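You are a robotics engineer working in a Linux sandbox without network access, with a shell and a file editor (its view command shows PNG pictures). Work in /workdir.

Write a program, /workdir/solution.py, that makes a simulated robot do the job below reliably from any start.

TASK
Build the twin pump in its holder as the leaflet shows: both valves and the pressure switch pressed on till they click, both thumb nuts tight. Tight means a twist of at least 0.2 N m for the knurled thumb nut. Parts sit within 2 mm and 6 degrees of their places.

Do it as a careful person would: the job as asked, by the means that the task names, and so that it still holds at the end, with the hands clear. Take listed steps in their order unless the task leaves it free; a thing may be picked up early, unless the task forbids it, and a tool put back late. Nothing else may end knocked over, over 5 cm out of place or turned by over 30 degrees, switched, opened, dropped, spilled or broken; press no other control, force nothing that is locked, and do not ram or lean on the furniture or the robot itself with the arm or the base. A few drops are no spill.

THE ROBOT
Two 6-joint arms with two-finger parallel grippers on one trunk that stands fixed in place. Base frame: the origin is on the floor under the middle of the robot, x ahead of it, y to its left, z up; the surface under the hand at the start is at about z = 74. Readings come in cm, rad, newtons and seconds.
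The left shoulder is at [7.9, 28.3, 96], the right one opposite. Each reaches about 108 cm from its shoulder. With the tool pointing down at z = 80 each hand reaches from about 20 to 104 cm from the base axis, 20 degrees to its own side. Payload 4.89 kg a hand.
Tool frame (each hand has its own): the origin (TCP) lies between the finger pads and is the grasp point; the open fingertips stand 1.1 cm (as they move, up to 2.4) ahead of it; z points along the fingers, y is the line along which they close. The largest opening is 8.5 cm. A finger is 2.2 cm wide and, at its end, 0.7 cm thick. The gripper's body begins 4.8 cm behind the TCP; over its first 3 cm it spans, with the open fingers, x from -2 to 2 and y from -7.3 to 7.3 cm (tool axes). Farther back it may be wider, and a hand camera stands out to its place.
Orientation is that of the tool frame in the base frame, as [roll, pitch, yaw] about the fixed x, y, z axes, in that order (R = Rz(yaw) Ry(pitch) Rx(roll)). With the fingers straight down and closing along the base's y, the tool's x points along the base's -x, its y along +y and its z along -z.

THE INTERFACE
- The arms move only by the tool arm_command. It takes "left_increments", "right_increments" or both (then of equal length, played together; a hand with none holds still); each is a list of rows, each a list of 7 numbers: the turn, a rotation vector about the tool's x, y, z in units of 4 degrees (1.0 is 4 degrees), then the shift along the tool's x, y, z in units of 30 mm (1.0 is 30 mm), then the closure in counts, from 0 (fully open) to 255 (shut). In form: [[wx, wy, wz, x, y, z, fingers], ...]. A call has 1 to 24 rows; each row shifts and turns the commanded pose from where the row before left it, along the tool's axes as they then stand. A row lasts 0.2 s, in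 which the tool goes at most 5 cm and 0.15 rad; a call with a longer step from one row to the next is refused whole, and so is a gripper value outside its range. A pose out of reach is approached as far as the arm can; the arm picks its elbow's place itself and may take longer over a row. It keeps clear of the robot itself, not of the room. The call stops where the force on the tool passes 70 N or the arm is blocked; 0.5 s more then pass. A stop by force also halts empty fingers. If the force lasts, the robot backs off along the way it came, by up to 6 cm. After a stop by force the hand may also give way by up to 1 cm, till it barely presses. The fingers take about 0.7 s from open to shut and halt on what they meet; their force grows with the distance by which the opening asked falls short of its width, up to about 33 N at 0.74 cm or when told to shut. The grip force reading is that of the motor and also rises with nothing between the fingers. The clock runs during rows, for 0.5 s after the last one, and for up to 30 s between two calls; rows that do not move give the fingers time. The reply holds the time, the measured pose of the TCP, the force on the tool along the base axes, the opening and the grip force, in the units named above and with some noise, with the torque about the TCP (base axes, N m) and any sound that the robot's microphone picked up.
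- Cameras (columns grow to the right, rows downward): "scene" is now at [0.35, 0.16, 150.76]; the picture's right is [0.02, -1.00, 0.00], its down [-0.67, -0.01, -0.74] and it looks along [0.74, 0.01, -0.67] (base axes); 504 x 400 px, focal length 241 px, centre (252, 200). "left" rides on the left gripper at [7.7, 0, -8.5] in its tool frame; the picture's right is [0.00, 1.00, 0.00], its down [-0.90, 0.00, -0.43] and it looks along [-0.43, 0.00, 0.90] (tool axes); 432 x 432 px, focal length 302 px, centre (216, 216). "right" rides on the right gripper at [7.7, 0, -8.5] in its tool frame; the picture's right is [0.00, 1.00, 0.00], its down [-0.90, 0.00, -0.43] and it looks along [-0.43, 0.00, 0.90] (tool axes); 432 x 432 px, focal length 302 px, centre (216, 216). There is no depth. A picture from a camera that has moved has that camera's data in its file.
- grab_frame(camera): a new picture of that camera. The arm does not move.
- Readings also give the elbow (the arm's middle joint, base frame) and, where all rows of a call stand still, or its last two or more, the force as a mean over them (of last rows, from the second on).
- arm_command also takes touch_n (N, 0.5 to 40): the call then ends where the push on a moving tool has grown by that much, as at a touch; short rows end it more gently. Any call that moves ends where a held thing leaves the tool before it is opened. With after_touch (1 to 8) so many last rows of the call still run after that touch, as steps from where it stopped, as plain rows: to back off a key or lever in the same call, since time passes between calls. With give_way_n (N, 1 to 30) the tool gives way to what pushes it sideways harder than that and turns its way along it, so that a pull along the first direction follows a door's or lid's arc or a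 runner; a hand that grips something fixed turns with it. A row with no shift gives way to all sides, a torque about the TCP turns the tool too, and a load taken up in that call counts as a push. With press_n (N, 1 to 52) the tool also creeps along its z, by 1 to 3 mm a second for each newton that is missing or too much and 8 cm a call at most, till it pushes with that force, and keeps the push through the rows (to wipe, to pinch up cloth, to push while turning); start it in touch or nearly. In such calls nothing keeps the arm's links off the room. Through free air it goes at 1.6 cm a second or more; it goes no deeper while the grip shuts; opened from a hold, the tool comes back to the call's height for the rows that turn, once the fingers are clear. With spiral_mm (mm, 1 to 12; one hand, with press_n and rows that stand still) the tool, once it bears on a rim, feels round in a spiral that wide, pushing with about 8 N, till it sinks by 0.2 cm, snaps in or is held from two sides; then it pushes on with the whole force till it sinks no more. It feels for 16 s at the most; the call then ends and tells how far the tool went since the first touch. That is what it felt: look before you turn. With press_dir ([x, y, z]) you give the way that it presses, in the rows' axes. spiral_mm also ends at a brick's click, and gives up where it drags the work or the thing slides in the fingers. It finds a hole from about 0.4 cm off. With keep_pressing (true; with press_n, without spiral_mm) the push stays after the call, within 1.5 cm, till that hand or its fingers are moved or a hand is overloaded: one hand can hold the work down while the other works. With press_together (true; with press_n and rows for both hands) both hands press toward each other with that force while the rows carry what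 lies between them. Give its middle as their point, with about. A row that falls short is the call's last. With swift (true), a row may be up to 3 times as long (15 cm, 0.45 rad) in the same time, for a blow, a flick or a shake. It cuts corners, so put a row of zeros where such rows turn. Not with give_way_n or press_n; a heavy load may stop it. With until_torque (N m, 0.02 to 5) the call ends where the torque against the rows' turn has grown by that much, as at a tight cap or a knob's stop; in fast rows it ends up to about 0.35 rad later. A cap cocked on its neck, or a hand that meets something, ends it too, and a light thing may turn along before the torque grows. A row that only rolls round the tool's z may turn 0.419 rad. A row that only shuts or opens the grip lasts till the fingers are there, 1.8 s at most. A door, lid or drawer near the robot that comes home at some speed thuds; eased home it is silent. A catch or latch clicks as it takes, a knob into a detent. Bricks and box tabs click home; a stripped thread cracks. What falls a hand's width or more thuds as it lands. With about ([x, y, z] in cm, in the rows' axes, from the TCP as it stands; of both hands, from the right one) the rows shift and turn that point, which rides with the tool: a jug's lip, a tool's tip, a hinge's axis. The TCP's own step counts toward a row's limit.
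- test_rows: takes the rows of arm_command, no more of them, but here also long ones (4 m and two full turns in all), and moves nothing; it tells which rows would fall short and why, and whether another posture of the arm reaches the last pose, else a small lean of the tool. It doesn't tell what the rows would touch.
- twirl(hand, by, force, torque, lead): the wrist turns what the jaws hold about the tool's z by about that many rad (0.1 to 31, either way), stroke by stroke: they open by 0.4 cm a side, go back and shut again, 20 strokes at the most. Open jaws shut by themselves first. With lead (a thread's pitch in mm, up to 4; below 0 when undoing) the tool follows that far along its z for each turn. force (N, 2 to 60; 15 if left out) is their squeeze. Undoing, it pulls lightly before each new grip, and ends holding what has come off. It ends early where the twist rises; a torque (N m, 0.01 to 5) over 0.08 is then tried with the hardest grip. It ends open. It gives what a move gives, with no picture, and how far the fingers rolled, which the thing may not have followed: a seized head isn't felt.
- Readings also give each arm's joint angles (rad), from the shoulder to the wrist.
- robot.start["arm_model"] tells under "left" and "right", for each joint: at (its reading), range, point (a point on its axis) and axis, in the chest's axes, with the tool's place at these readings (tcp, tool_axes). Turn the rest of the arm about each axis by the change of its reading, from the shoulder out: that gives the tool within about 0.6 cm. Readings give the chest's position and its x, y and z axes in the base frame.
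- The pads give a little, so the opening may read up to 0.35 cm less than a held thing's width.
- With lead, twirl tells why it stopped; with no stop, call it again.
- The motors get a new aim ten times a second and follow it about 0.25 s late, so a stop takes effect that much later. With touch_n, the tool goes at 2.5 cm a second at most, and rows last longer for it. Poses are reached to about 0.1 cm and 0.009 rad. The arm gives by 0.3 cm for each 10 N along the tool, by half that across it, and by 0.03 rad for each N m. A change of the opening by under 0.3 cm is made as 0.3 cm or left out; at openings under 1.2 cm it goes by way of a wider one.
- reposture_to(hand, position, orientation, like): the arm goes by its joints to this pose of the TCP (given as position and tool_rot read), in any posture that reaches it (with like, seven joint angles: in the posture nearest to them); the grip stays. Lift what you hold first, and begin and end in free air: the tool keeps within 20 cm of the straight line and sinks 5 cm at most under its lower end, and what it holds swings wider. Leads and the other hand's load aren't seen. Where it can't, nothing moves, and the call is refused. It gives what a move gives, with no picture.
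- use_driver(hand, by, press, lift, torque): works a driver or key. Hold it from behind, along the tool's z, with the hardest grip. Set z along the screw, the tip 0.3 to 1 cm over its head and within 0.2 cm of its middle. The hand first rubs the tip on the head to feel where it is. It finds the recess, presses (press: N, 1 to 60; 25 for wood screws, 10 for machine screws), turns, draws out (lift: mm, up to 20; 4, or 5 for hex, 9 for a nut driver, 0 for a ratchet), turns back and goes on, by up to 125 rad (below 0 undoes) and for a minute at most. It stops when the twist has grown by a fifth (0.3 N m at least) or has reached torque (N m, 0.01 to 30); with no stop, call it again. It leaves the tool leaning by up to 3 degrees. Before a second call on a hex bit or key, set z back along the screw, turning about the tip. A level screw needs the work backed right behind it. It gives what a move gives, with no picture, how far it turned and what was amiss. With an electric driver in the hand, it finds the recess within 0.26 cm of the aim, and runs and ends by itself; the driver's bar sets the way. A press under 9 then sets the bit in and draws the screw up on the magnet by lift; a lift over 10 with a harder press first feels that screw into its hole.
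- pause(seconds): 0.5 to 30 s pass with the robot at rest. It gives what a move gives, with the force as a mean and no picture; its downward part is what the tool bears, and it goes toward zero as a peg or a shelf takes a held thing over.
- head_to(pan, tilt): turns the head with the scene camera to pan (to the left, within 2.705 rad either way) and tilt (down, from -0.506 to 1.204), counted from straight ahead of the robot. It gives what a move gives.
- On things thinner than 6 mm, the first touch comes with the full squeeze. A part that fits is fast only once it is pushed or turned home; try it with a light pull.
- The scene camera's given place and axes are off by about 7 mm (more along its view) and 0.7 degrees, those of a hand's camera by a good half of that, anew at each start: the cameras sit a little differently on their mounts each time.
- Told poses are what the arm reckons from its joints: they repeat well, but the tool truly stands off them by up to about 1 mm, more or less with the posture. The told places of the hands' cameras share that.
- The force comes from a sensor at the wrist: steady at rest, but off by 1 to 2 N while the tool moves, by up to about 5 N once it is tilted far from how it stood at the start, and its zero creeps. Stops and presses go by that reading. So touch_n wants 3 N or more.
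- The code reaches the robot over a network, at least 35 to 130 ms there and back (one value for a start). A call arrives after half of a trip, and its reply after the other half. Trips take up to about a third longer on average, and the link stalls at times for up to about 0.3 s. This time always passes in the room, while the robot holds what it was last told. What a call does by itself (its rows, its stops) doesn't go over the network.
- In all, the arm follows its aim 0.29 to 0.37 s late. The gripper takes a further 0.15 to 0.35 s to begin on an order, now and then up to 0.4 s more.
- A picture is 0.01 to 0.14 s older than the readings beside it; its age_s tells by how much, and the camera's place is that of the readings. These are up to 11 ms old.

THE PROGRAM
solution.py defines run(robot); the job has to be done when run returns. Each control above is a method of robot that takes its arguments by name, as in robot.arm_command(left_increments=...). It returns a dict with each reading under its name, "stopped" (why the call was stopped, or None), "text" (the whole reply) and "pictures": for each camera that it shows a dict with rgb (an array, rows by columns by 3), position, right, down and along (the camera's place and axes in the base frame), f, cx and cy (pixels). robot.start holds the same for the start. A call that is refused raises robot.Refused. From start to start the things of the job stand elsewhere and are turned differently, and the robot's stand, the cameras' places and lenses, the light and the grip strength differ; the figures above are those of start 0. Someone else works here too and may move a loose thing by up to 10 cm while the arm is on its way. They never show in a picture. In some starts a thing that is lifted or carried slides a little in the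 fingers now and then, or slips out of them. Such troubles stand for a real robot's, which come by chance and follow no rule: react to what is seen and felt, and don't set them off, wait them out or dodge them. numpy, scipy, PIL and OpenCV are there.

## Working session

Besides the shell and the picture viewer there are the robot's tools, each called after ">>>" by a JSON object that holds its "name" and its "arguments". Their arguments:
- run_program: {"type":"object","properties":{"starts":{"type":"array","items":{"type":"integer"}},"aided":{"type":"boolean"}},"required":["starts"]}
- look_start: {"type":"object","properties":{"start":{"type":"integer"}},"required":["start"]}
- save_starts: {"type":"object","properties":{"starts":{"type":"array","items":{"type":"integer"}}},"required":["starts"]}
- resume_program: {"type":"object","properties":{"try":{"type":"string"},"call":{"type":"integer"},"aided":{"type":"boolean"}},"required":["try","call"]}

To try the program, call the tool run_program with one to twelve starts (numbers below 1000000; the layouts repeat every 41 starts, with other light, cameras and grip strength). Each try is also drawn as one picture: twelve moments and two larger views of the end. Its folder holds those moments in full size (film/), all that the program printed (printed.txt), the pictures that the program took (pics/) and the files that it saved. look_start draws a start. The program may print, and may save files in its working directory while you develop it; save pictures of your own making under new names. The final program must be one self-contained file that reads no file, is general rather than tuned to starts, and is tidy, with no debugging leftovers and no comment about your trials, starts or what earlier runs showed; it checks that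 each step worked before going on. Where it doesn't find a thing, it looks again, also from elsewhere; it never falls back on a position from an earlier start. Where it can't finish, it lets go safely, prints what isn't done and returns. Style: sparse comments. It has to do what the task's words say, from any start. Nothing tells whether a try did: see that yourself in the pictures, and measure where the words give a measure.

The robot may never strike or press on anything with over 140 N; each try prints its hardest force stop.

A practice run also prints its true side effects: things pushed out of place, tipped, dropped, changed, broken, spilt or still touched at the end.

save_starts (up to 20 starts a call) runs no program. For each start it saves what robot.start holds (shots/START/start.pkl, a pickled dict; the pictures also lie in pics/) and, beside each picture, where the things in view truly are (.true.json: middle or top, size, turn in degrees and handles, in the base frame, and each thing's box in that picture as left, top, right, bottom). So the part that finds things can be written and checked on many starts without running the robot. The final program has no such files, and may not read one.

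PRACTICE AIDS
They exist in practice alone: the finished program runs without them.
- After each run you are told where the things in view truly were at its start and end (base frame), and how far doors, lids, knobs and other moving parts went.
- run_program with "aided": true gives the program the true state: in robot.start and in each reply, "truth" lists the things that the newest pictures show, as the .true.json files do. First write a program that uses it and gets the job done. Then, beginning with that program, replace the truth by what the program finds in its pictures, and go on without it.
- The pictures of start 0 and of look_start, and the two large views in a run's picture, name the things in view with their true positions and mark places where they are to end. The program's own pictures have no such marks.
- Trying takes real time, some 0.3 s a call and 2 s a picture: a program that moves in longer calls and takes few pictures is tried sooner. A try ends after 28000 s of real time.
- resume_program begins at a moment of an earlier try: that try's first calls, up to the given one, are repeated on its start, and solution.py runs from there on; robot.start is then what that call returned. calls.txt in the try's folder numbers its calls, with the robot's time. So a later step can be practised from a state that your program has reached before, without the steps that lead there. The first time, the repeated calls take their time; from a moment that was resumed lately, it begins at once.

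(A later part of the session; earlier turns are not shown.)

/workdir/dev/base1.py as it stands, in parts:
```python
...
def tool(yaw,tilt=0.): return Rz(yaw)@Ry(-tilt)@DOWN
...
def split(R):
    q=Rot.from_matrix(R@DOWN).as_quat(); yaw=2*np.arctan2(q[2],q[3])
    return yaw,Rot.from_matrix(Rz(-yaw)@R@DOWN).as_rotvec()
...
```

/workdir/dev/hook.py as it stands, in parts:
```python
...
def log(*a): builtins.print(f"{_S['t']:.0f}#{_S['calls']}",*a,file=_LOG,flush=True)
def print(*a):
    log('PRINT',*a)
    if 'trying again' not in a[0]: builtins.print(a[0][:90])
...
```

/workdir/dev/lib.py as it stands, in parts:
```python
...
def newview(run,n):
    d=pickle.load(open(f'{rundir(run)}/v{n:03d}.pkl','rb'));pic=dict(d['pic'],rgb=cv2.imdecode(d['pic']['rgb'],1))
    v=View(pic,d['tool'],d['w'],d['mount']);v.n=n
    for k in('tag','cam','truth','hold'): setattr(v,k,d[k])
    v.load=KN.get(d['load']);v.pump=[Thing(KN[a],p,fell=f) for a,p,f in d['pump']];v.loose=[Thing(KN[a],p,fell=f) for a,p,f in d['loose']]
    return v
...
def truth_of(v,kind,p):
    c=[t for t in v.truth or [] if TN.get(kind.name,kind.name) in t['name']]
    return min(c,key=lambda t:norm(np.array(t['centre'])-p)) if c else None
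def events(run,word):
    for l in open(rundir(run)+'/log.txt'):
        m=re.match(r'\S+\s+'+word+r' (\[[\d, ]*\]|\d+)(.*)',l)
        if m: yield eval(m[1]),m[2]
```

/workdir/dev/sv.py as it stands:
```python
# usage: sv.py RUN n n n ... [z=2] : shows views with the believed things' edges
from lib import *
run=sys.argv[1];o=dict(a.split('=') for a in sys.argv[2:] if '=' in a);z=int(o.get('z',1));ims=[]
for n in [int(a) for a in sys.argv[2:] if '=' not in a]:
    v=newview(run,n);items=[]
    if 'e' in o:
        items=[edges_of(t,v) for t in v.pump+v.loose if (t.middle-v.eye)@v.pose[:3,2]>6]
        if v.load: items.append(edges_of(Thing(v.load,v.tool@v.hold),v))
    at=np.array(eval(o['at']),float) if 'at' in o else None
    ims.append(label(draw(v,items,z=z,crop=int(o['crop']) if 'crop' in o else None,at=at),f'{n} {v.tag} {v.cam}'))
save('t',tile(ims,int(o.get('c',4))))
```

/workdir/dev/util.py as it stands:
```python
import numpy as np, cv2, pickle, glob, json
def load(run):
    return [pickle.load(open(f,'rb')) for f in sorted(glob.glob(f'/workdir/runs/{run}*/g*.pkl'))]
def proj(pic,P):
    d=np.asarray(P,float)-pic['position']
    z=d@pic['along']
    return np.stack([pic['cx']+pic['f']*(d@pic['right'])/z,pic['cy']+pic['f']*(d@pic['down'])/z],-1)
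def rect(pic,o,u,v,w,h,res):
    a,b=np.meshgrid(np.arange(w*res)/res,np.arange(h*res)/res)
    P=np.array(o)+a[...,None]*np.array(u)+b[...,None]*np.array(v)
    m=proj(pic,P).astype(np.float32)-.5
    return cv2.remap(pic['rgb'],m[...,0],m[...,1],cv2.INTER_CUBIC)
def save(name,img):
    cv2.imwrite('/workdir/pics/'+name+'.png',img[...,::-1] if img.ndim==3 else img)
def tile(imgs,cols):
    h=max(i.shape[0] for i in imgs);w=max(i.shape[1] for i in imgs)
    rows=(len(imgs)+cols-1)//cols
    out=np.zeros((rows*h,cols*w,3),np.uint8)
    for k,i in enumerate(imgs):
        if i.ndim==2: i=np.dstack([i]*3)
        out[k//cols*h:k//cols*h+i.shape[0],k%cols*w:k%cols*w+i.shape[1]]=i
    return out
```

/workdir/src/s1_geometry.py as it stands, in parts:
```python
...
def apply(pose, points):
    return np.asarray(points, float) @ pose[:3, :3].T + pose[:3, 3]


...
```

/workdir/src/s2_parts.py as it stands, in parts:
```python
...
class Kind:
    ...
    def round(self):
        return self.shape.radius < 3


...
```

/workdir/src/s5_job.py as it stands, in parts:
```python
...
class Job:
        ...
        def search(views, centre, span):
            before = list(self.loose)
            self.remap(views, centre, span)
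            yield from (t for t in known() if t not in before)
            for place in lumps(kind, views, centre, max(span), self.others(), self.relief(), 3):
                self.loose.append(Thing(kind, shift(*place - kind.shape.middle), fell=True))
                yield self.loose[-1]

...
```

```bash
cd /workdir/dev && cat > acc.py <<'E'
import sys,glob,re,numpy as np
for d in sorted(glob.glob(f'/workdir/runs/{sys.argv[1]}_start*')):
    out=[];H=None
    for l in open(d+'/log.txt'):
        if 'calibrated' in l: p=np.array(re.search(r'\[(.*?)\]',l)[1].split(),float);H=np.array([round((p[0]-4.5)/5)*5+4.5,round(p[1]/5)*5])
        if ' == ' in l: w=l.split();name=w[2][:3]+(w[3][:3] if len(w)>4 else '');pl=float(w[-1])
        if ' seen ' in l: m=re.search(r'TRUE (\[.*?\]) (\S+) y\S+ t(\S+)',l)
        if '  SEATED' in l and m: e=(np.array(eval(m[1]))-H-[0,pl])*10;out.append(f'{name}{e[0]:+.0f}{e[1]:+.0f}'.replace('+0','.').replace('-0','.')+(f't{m[3]}' if float(m[3])>1 else '')+'!'*int(np.hypot(*e)>1.6))
    print(d[-7:],' '.join(out))
E
python3 acc.py 021; cat > t10.py <<'E'
from lib import *
for d in sorted(glob.glob(f'/workdir/runs/{sys.argv[1]}_start*')):
  run=d.split('/')[-1];hov=[n for n,_ in events(run,'hover')];out=[]
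  for n,_ in events(run,'held'):
    if n+1 not in hov: continue
    a,b=newview(run,n),newview(run,n+1);k=a.load;ta,tb=(truth_of(v,k,apply(v.tool@a.hold,k.shape.middle)) for v in(a,b))
    if not(ta and tb): continue
    e=apply(inv(b.tool),tb['centre'])-apply(inv(a.tool),ta['centre'])
    if abs(e).max()>.14 or tb['tilt']>2: out.append(f"{n} {k.name} {e.round(2)} t{tb['tilt']}")
  print(run,out)
E
python3 t10.py 02[01]; python3 sv.py 021_start7 24 25 26 27 28 29 c=6
```

```text
_start0 motuni.-1 drihub+1-1 drihub.-1 bea+1-1 bea.-1 wobpla+1-1 wobpla-1-1 drihou.-1 dia.-2! dia.-1 valpla+1-2! valpla.. umbval+1-1 umbval+1-1 gas+1-1 pumhea+1-1 thunut+1-1 thunut+1. thunut+1. thunut+1. preswi.. preswi..
start18 motuni-1. drihub-1. drihub-1. bea.-1 bea-1-1 wobpla.-2! wobpla-2-1! drihou-1-1 dia.+1 dia-1-1 valpla+1-2! valpla.. umbval.-2! umbval-1. gas.-1 pumhea.-1 thunut+1. thunut.. thunut+1-1 thunut-1. preswi.. preswi..
_start3 motuni+1. drihub+1. drihub+1-1 bea-1. bea.. wobpla.-1 wobpla+1. drihou.+1 dia+1. dia.-1 valpla+1-1 valpla+2-1! umbval+1. umbval.-1 gas.. pumhea+1. thunut+1. thunut+1. thunut.-1 thunut.. preswi.. preswi+1.
_start5 motuni.-1 drihub.. drihub-1-1 bea+1. bea-1-1 wobpla-1-1 wobpla-1-1 drihou+1-1 dia+1-2! dia-1-1 valpla.-1 valpla-1-2! umbval+1-1 umbval+1-1 gas.-1 pumhea.-1 thunut+1. thunut.. thunut+1-1 thunut+1. preswi.. preswi..
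_start6 motuni.-1 drihub.-1 drihub.-1 bea.-1 bea.-2! wobpla.-2! wobpla.+1 drihou.. dia.. dia.-1 valpla.-1 valpla.. umbval+1+1 umbval-1+1 gas.. pumhea+1. thunut+2.! thunut.-1 thunut+1-1 thunut-1. preswi.. preswi..
_start7 
_start8 motuni+1-1 drihub+1. drihub-1. bea+1. bea.. wobpla+1-1 wobpla+1. drihou.-1 dia+1-1 dia.. valpla+1. valpla+1-1 umbval+2-1! umbval+1-1 gas+1-1 pumhea+1-1 thunut+1. thunut.. thunut+1. thunut.. preswi.. preswi..
_start9 motuni.. drihub+1-1 drihub.-1 bea.-1 bea-1-1 wobpla.-1 wobpla-1-2! drihou+1-1 dia-1+1 dia+1. valpla.. valpla+1-1 umbval.. umbval+1. gas.. pumhea+1. thunut.. thunut+2.! thunut-2.! thunut-2.! preswi-1. preswi-1.
020_start1 ['75 bearing [-0.13 -0.02  0.46] t1', '83 bearing [ 0.05  0.01 -0.04] t3', '95 bearing [-0.02  0.03 -0.07] t3', '125 drive housing [0.02 0.03 0.5 ] t0', '130 drive housing [ 0.02 -0.06  0.31] t0']
020_start2 []
020_start4 ['123 umbrella valve [-0.07 -0.05  0.08] t4']
021_start0 []
021_start18 []
021_start3 ['165 umbrella valve [ 0.03 -0.01  0.06] t5', '199 umbrella valve [-0.02 -0.02  0.07] t4']
021_start5 []
021_start6 ['198 valve plate [ 0.03  0.14 -0.03] t0', '222 umbrella valve [-0.03  0.04  0.03] t4']
021_start7 []
021_start8 ['155 valve plate [-0.   -0.03 -0.07] t180', '217 pump head [ 0.07 -0.01  0.45] t0', '236 thumb nut [-0.02  0.04  0.37] t1', '246 pressure switch [ 0.07 -0.02  0.21] t1']
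021_start9 ['159 umbrella valve [ 0.04 -0.04  0.34] t0']
```

View /workdir/pics/t.png

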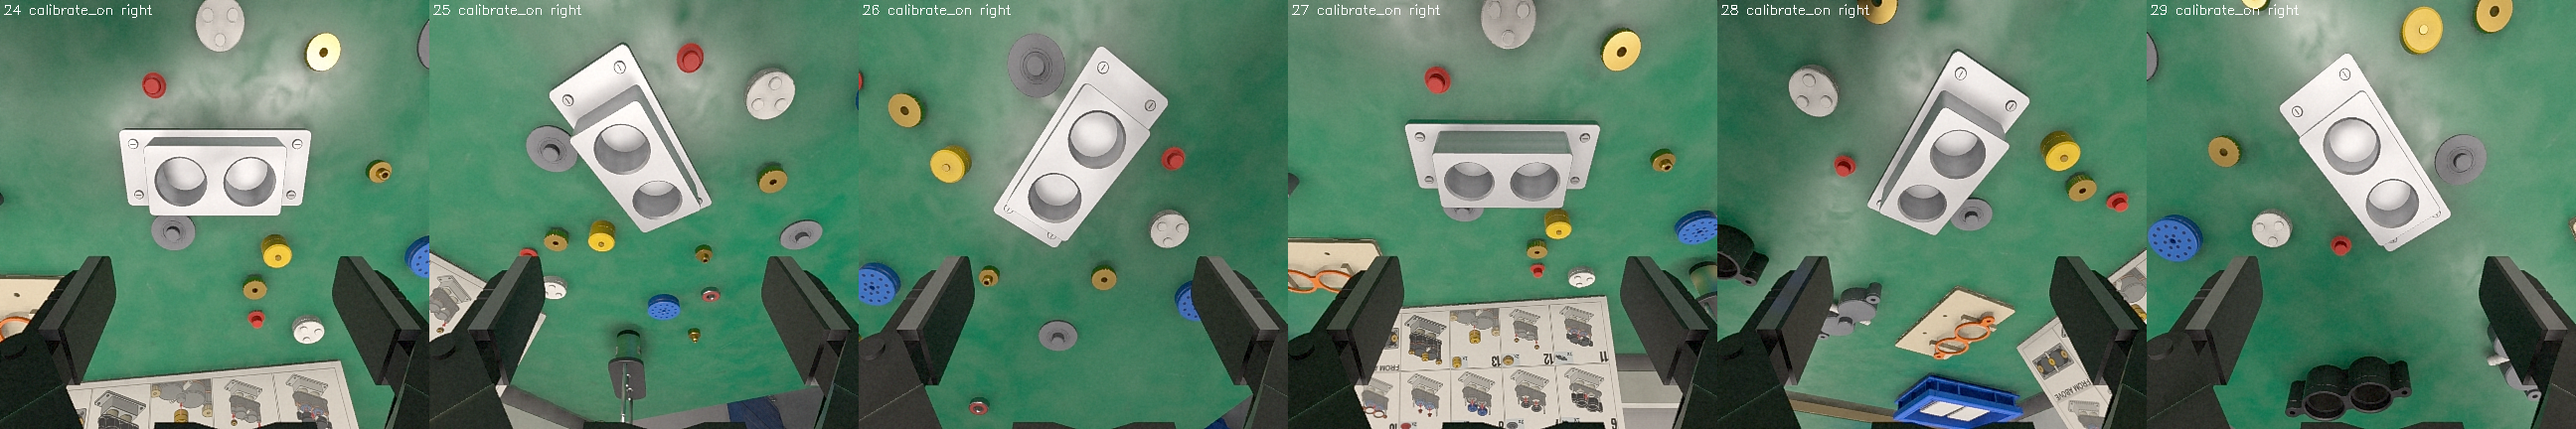

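```bash
cd /workdir && ls && wc -l src/*.py
```

```text
bak
dev
log.txt
pics
runs
shots
solution.py
src
start0
tab.py
  206 src/s1_geometry.py
  129 src/s2_parts.py
  388 src/s3_vision.py
  202 src/s4_arm.py
  476 src/s5_job.py
 1401 total
```

```bash
cd /workdir && cat src/s1*.py src/s2*.py
```

```text
"""Builds the twin pump in its holder. Lengths are in cm, angles in rad, poses are 4x4 matrices."""
from contextlib import suppress
from dataclasses import dataclass
from functools import cached_property, lru_cache
from itertools import product

import cv2
import numpy as np
from numpy import pi, radians
from numpy.linalg import inv, norm
from scipy.ndimage import gaussian_filter, gaussian_filter1d
from scipy.spatial.transform import Rotation

TABLE = 74.0
X, Y, Z = np.eye(3)


# ---------------------------------------------------------------- geometry

def shift(x=0.0, y=0.0, z=0.0):
    pose = np.eye(4)
    pose[:3, 3] = x, y, z
    return pose


def turn(vector):
    pose = np.eye(4)
    pose[:3, :3] = cv2.Rodrigues(np.asarray(vector, float))[0]
    return pose


def turned(pose, vector, about):
    return shift(*about) @ turn(vector) @ shift(*-np.asarray(about)) @ pose


def rotation_of(pose):
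    return Rotation.from_matrix(pose[:3, :3]).as_rotvec()


def apply(pose, points):
    return np.asarray(points, float) @ pose[:3, :3].T + pose[:3, 3]


def unit(v):
    return v / np.maximum(norm(v, axis=-1, keepdims=True), 1e-9)


def wrap(angle, period=2 * pi):
    return (angle + period / 2) % period - period / 2


def yaw_of(pose):
    return np.arctan2(pose[1, 0], pose[0, 0])


def tilt_of(pose):
    return np.arccos(np.clip(pose[2, 2], -1, 1))


def levelled(pose, z=None):
    return shift(*pose[:2, 3], pose[2, 3] if z is None else z) @ turn(yaw_of(pose) * Z)


@dataclass
class Slab:
    """An upright prism whose plan is a rectangle (half sides hx, hy) grown by r."""
    r: float
    z0: float
    z1: float
    x: float = 0.0
    y: float = 0.0
    hx: float = 0.0
    hy: float = 0.0

    def plan_distance(self, p):
        a, b = abs(p[..., 0] - self.x) - self.hx, abs(p[..., 1] - self.y) - self.hy
        return corner_distance(a, b) - self.r

    def distance(self, p):
        return corner_distance(self.plan_distance(p), np.maximum(self.z0 - p[..., 2], p[..., 2] - self.z1))

    def outline(self, z):
        """Evenly spaced points round the slab at height z, and their outward normals."""
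        quarter = np.linspace(0, pi / 2, 25)
        angle = np.concatenate([quarter + k * pi / 2 for k in range(4)] + [[0]])
        signs = np.vstack([np.repeat([[1, 1], [-1, 1], [-1, -1], [1, -1]], 25, 0), [1, 1]])
        normal = np.stack([np.cos(angle), np.sin(angle)], 1)
        path = signs * [self.hx, self.hy] + self.r * normal + [self.x, self.y]
        run = np.append(0, np.cumsum(norm(np.diff(path, axis=0), axis=1)))
        count = int(15 * np.sqrt(run[-1]))
        at = (np.arange(count) + 0.5) * run[-1] / count
        x, y, nx, ny = (np.interp(at, run, column) for column in np.hstack([path, normal]).T)
        return np.stack([x, y, 0 * x + z], 1), np.stack([nx, ny, 0 * x], 1)


def corner_distance(a, b):
    return np.sqrt(np.maximum(a, 0) ** 2 + np.maximum(b, 0) ** 2) + np.minimum(np.maximum(a, b), 0)


def twice(r, z0, z1, x=0.0, y=0.0, **half):
    return [Slab(r, z0, z1, s * x, s * y, **half) for s in (1, -1)]


class Shape:
    """Solid slabs less hollow ones. Marks are flat slabs whose outlines show on a face."""

    def __init__(self, solids, holes=(), marks=()):
        self.solids, self.holes, self.marks = solids, holes, marks
        self.top = max(s.z1 for s in solids)
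        self.radius = max(np.hypot(abs(s.x) + s.hx, abs(s.y) + s.hy) + s.r for s in solids)
        self.middle = Z * (self.top + min(s.z0 for s in solids)) / 2
        self.reach = np.hypot(self.radius, self.top - self.middle[2])

    def distance(self, p):
        d = np.min([s.distance(p) for s in self.solids], 0)
        for hole in self.holes:
            d = np.maximum(d, -np.maximum(hole.plan_distance(p), np.maximum(hole.z0 - p[..., 2], p[..., 2] - hole.z1) - 0.1))
        return d

    def hides(self, points, eye):
        ray = eye - points
        far = np.minimum(norm(ray, axis=1), norm(points - self.middle, axis=1) + self.reach)
        steps = 0.1 + far[:, None, None] * np.linspace(0, 1, 40)[:, None] ** 1.5
        return (self.distance(points[:, None] + steps * unit(ray)[:, None]) < -0.02).any(1)

    @cached_property
    def rims(self):
        """Rows of point and tangent along the level edges."""
        rows = []
        for slabs, outward in ((self.solids, 1), (self.holes, -1), (self.marks, 0)):
            for slab, up in product(slabs, (1, -1)):
                p, n = slab.outline(slab.z1 if up > 0 else slab.z0)
                side, face = 0.05 * outward * n, 0.03 * up * Z
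                keep = (self.distance(p - side + face) > 0) & (self.distance(p - side - face) < 0)
                if outward:
                    keep &= self.distance(p + side - face) > 0
                rows.append(np.column_stack([p, np.cross(Z, n)])[keep])
        return np.vstack(rows)

    def edges(self, eye):
        """Points and tangents of the edges that show from eye."""
        rows = [self.rims]
        for s in self.solids:
            if s.hx == s.hy == 0 and s.z1 - s.z0 > 0.3 and s.plan_distance(eye) > 1:
                dx, dy = eye[0] - s.x, eye[1] - s.y
                angles = np.arctan2(dy, dx) + np.array([1, -1]) * np.arccos(s.r / np.hypot(dx, dy))
                heights = np.linspace(s.z0 + 0.1, s.z1 - 0.1, int(7 * np.sqrt(s.z1 - s.z0)))
                rows.append([[s.x + s.r * np.cos(a), s.y + s.r * np.sin(a), z, *Z] for a in angles for z in heights])
        rows = np.vstack(rows)
        rows = rows[~self.hides(rows[:, :3], eye)]
        return rows[:, :3], rows[:, 3:]

    def surface(self, step):
        """Points on the outside, about step apart."""
        found = []
        for s in self.solids:
            w, d = s.hx + s.r, s.hy + s.r
            spans = (s.x - w, s.x + w), (s.y - d, s.y + d), (s.z0, s.z1)
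            grid = np.meshgrid(*(np.linspace(a, b, int(np.ceil((b - a) / step)) + 1) for a, b in spans))
            p = np.stack(grid, -1).reshape(-1, 3)
            core = np.clip(p, [s.x - s.hx, s.y - s.hy, s.z0], [s.x + s.hx, s.y + s.hy, s.z1])
            p = core + unit(p - core) * np.minimum(norm(p - core, axis=1, keepdims=True), s.r)
            found.append(p[abs(self.distance(p)) < 0.01])
        return np.vstack(found)

    @cached_property
    def skin(self):
        return self.surface(np.clip(self.radius / 6, 0.2, 1.1))

    @cached_property
    def hulls(self):
        return [np.vstack([s.outline(s.z0)[0], s.outline(s.z1)[0]]) for s in self.solids]

    @cached_property
    def fine_skin(self):
        return self.surface(0.13)


class Relief:
    """The height of everything on the table, as a map."""
    CORNER, SIZE = np.array([25.0, -70.0]), np.array([100.0, 140.0])

    def __init__(self, things, ground, cell=0.1):
        self.cell, self.grown = cell, {}
        size = np.round(self.SIZE / cell).astype(int)
        self.map = cv2.resize(ground, tuple(size[::-1]), interpolation=cv2.INTER_NEAREST)
        for thing in things:
            points = apply(thing.pose, thing.kind.shape.fine_skin)
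            np.maximum.at(self.map, self.cells(points), points[:, 2].astype(np.float32))

    def cells(self, points):
        index = ((points[..., :2] - self.CORNER) / self.cell).astype(int).clip(0, np.subtract(self.map.shape, 1))
        return index[..., 0], index[..., 1]

    def over(self, points, margin):
        """How high the points are over whatever lies within margin of them."""
        if margin not in self.grown:
            size = 2 * int(round(margin / self.cell)) + 1
            self.grown[margin] = cv2.dilate(self.map, cv2.getStructuringElement(cv2.MORPH_ELLIPSE, (size, size)))
        return points[..., 2] - self.grown[margin][self.cells(points)]

    def gap(self, points, margin):
        return self.over(points, margin).min()

    def blocks(self, point, eye):
        return self.gap(point + np.linspace(2.0, 16, 30)[:, None] * unit(eye - point), 0.5) < 0


# ---------------------------------------------------------------- the parts

SHAFT, STUD = 2.8, 6.78


@dataclass(eq=False)
class Kind:
    """A part. Its frame has the origin under its middle, z up and x along its length."""
    name: str
    count: int
    tones: tuple
    shape: Shape
    face: float        # height of the face that shows most from above
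    grips: tuple = ()  # width, height and how far the fingertips pass that height; the first serves for fitting

    @property
    def round(self):
        return self.shape.radius < 3


HOLDER = Kind('holder', 1, ('white', 'grey'), Shape(
    [Slab(0.4, 0, 0.78, hx=7.965, hy=3.17), Slab(0.4, 0.78, 4.236, hx=5.12, hy=2.566)],
    twice(2.135, 0.9, 4.236, SHAFT)), 1.2)
BOARD = Kind('seal board', 1, ('wood', 'white'), Shape(
    [Slab(0.4, 0, 1.0, hx=9.1, hy=4.8)]), 1.0)
MOTOR = Kind('motor unit', 1, ('black',), Shape(
    [Slab(2.58, 5.9, 6.4, hx=5.15), *twice(1.85, 0, 5.9, SHAFT), *twice(0.6, 6.4, 6.55, SHAFT),
     *twice(0.25, 6.55, 7.9, SHAFT), *twice(0.3, 6.4, 13.9, STUD)]), 6.4, ((5.2, 6.15, 0.85),))
HUB = Kind('drive hub', 2, ('yellow',), Shape(
    [Slab(0.98, 0, 0.9), Slab(0.5, 0.9, 1.7)], [Slab(0.26, 0, 1.7)]), 0.9, ((2.0, 0.55, 0.35),))
BEARING = Kind('bearing', 2, ('red', 'white', 'grey'), Shape(
    [Slab(1.27, 0, 0.8)], [Slab(0.53, 0, 0.8)], [Slab(0.74, 0, 0.8), Slab(1.07, 0, 0.8)]), 0.8, ((2.56, 0.45, 0.3),))
WOBBLE = Kind('wobble plate', 2, ('white',), Shape(
    [Slab(1.79, 0, 1.25)], [Slab(1.35, 0, 0.6)]), 1.25, ((3.55, 0.7, 0.4),))
HOUSING = Kind('drive housing', 1, ('black',), Shape(
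    [*twice(2.69, 0, 3.6, SHAFT), *twice(0.9, 0, 3.6, STUD), Slab(0, 0, 3.6, hx=6.3, hy=0.6),
     Slab(0, 0, 3.6, hx=1.0, hy=1.5)],
    [*twice(2.35, 2.8, 3.6, SHAFT), *twice(1.95, 0, 2.7, SHAFT), *twice(0.33, 0, 3.6, STUD)]), 3.6, ((4.1, 2.7, 0.9),))
DIAPHRAGM = Kind('diaphragm', 2, ('grey',), Shape(
    [Slab(2.28, 0, 0.4), Slab(0.67, 0.4, 1.2)]), 0.4, ((1.35, 0.88, 0.33), (4.56, 0.2, 0.35)))
PLATE = Kind('valve plate', 2, ('blue',), Shape(
    [Slab(2.28, 0, 1.4)], [Slab(0.35, 0, 1.4)]), 1.4, ((4.55, 1.0, 0.35), (4.55, 0.7, 0.4)))
VALVE = Kind('umbrella valve', 2, ('red',), Shape(
    [Slab(1.02, 0.4, 0.5), Slab(0.25, 0, 0.4), Slab(0.61, 0.5, 1.46)]), 0.8, ((1.2, 1.08, 0.38), (2.04, 0.45, 0.35)))
GASKET = Kind('gasket', 1, ('orange',), Shape(
    [*twice(2.69, 0, 0.4, SHAFT), *twice(0.88, 0, 0.4, STUD), Slab(0, 0, 0.4, hx=6.3, hy=0.4),
     Slab(0, 0, 0.4, hx=1.0, hy=1.0)],
    [*twice(2.35, 0, 0.4, SHAFT), *twice(0.34, 0, 0.4, STUD)]), 0.4, ((1.4, 0.2, 0.35),))
HEAD = Kind('pump head', 1, ('grey',), Shape(
    [*twice(2.7, 0, 2.07, SHAFT), *twice(0.89, 0, 2.2, STUD), Slab(0.95, 0, 3.1), Slab(0, 0, 0.8, hx=6.3, hy=0.6),
     Slab(0, 0, 2.07, hx=1.0, hy=1.2), Slab(0.1, 1.1, 1.9, hx=0.3, hy=3.7)],
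    twice(0.33, 0, 2.2, STUD)), 2.1, ((1.92, 2.7, 0.4),))
NUT = Kind('thumb nut', 2, ('yellow',), Shape(
    [Slab(1.27, 0.4, 1.42), Slab(0.7, 0, 0.4)], [Slab(0.31, 0, 1.42)]), 1.4, ((2.56, 0.9, 0.45),))
SWITCH = Kind('pressure switch', 1, ('yellow',), Shape(
    [Slab(1.41, 0, 2.08), Slab(0.31, 2.08, 2.5)], [Slab(1.0, 0, 0.8)]), 2.1, ((2.8, 1.3, 0.5),))

KINDS = BOARD, MOTOR, HOUSING, HEAD, GASKET, PLATE, DIAPHRAGM, WOBBLE, SWITCH, NUT, BEARING, HUB, VALVE


@dataclass
class Step:
    kind: Kind
    place: float        # along the pump, from its middle
    height: float       # of the part's foot over the table when it is home
    entry: float        # how far above that it first meets the pump
    guide: Kind         # the part that sets its place
    short: float = 0.0  # how far above home the hand gets it without force


def both(kind, place, *rest):
    return [Step(kind, side * place, *rest) for side in (1, -1)]


STEPS = [Step(MOTOR, 0, 0.78, 3.5, HOLDER),
         *both(HUB, SHAFT, 7.25, 1.45, MOTOR),
         *both(BEARING, SHAFT, 8.15, 0.8, HUB),
         *both(WOBBLE, SHAFT, 8.24, 0.7, BEARING),
         Step(HOUSING, 0, 7.15, 7.55, MOTOR),
         *both(DIAPHRAGM, SHAFT, 9.8, 0.95, HOUSING),
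         *both(PLATE, SHAFT, 10.2, 0.8, HOUSING),
         *both(VALVE, SHAFT, 11.2, 0.4, PLATE, 0.1),
         Step(GASKET, 0, 10.75, 3.95, HOUSING, 1.0),
         Step(HEAD, 0, 11.13, 3.55, GASKET),
         *both(NUT, STUD, 13.32, 1.4, HEAD, 0.6),
         Step(SWITCH, 0, 13.3, 0.95, HEAD, 0.1)]


@dataclass(eq=False)
class Thing:
    kind: Kind
    pose: np.ndarray
    score: float = 1.0
    fell: bool = False  # it may lie in any way
    fast: bool = False  # clicked home, or tight
    misses: tuple = ()  # tool poses at which taking it failed

    @property
    def middle(self):
        return apply(self.pose, self.kind.shape.middle)


def tip_lead(opening):
    """How far the fingertips stand ahead of the TCP."""
    return float(np.interp(opening, [0, 0.9, 1.8, 3.1, 4.5, 5.8, 7.2, 8.5], [2.39, 2.43, 2.43, 2.34, 2.17, 1.93, 1.58, 1.08]))


@lru_cache(maxsize=None)
def hand_shape(opening):
    """Pads, finger links, palm, wrist and camera in the tool frame."""
    tip, gap = tip_lead(opening), opening / 2

    def links(hx, y0, y1, z0, z1):
        y1 = min(y1, 7.3)
        return twice(0, z0, z1, y=(y0 + y1) / 2, hx=hx, hy=(y1 - y0) / 2)

    return Shape([*links(1.1, gap, gap + 0.75, tip - 3.8, tip), *links(0.9, gap, gap + 1.4, tip - 4.0, tip - 2.0),
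                  *links(1.9, gap, gap + 3.0, tip - 6.0, tip - 4.0), *links(2.0, gap / 2, gap + 4.6, -6.4, tip - 5.8),
                  *links(2.0, 0, gap + 6.2, -9.0, -6.4), Slab(4.6, -20.0, -7.8),
                  Slab(0.5, -13.0, -7.8, x=8.0, hx=1.8, hy=1.8)])


@lru_cache(maxsize=None)
def hand_points(opening):
    """Points on the pads, and on the rest of the hand."""
    solids = hand_shape(opening).solids
    return Shape(solids[:2]).surface(0.4), Shape(solids[2:]).surface(1.1)
```

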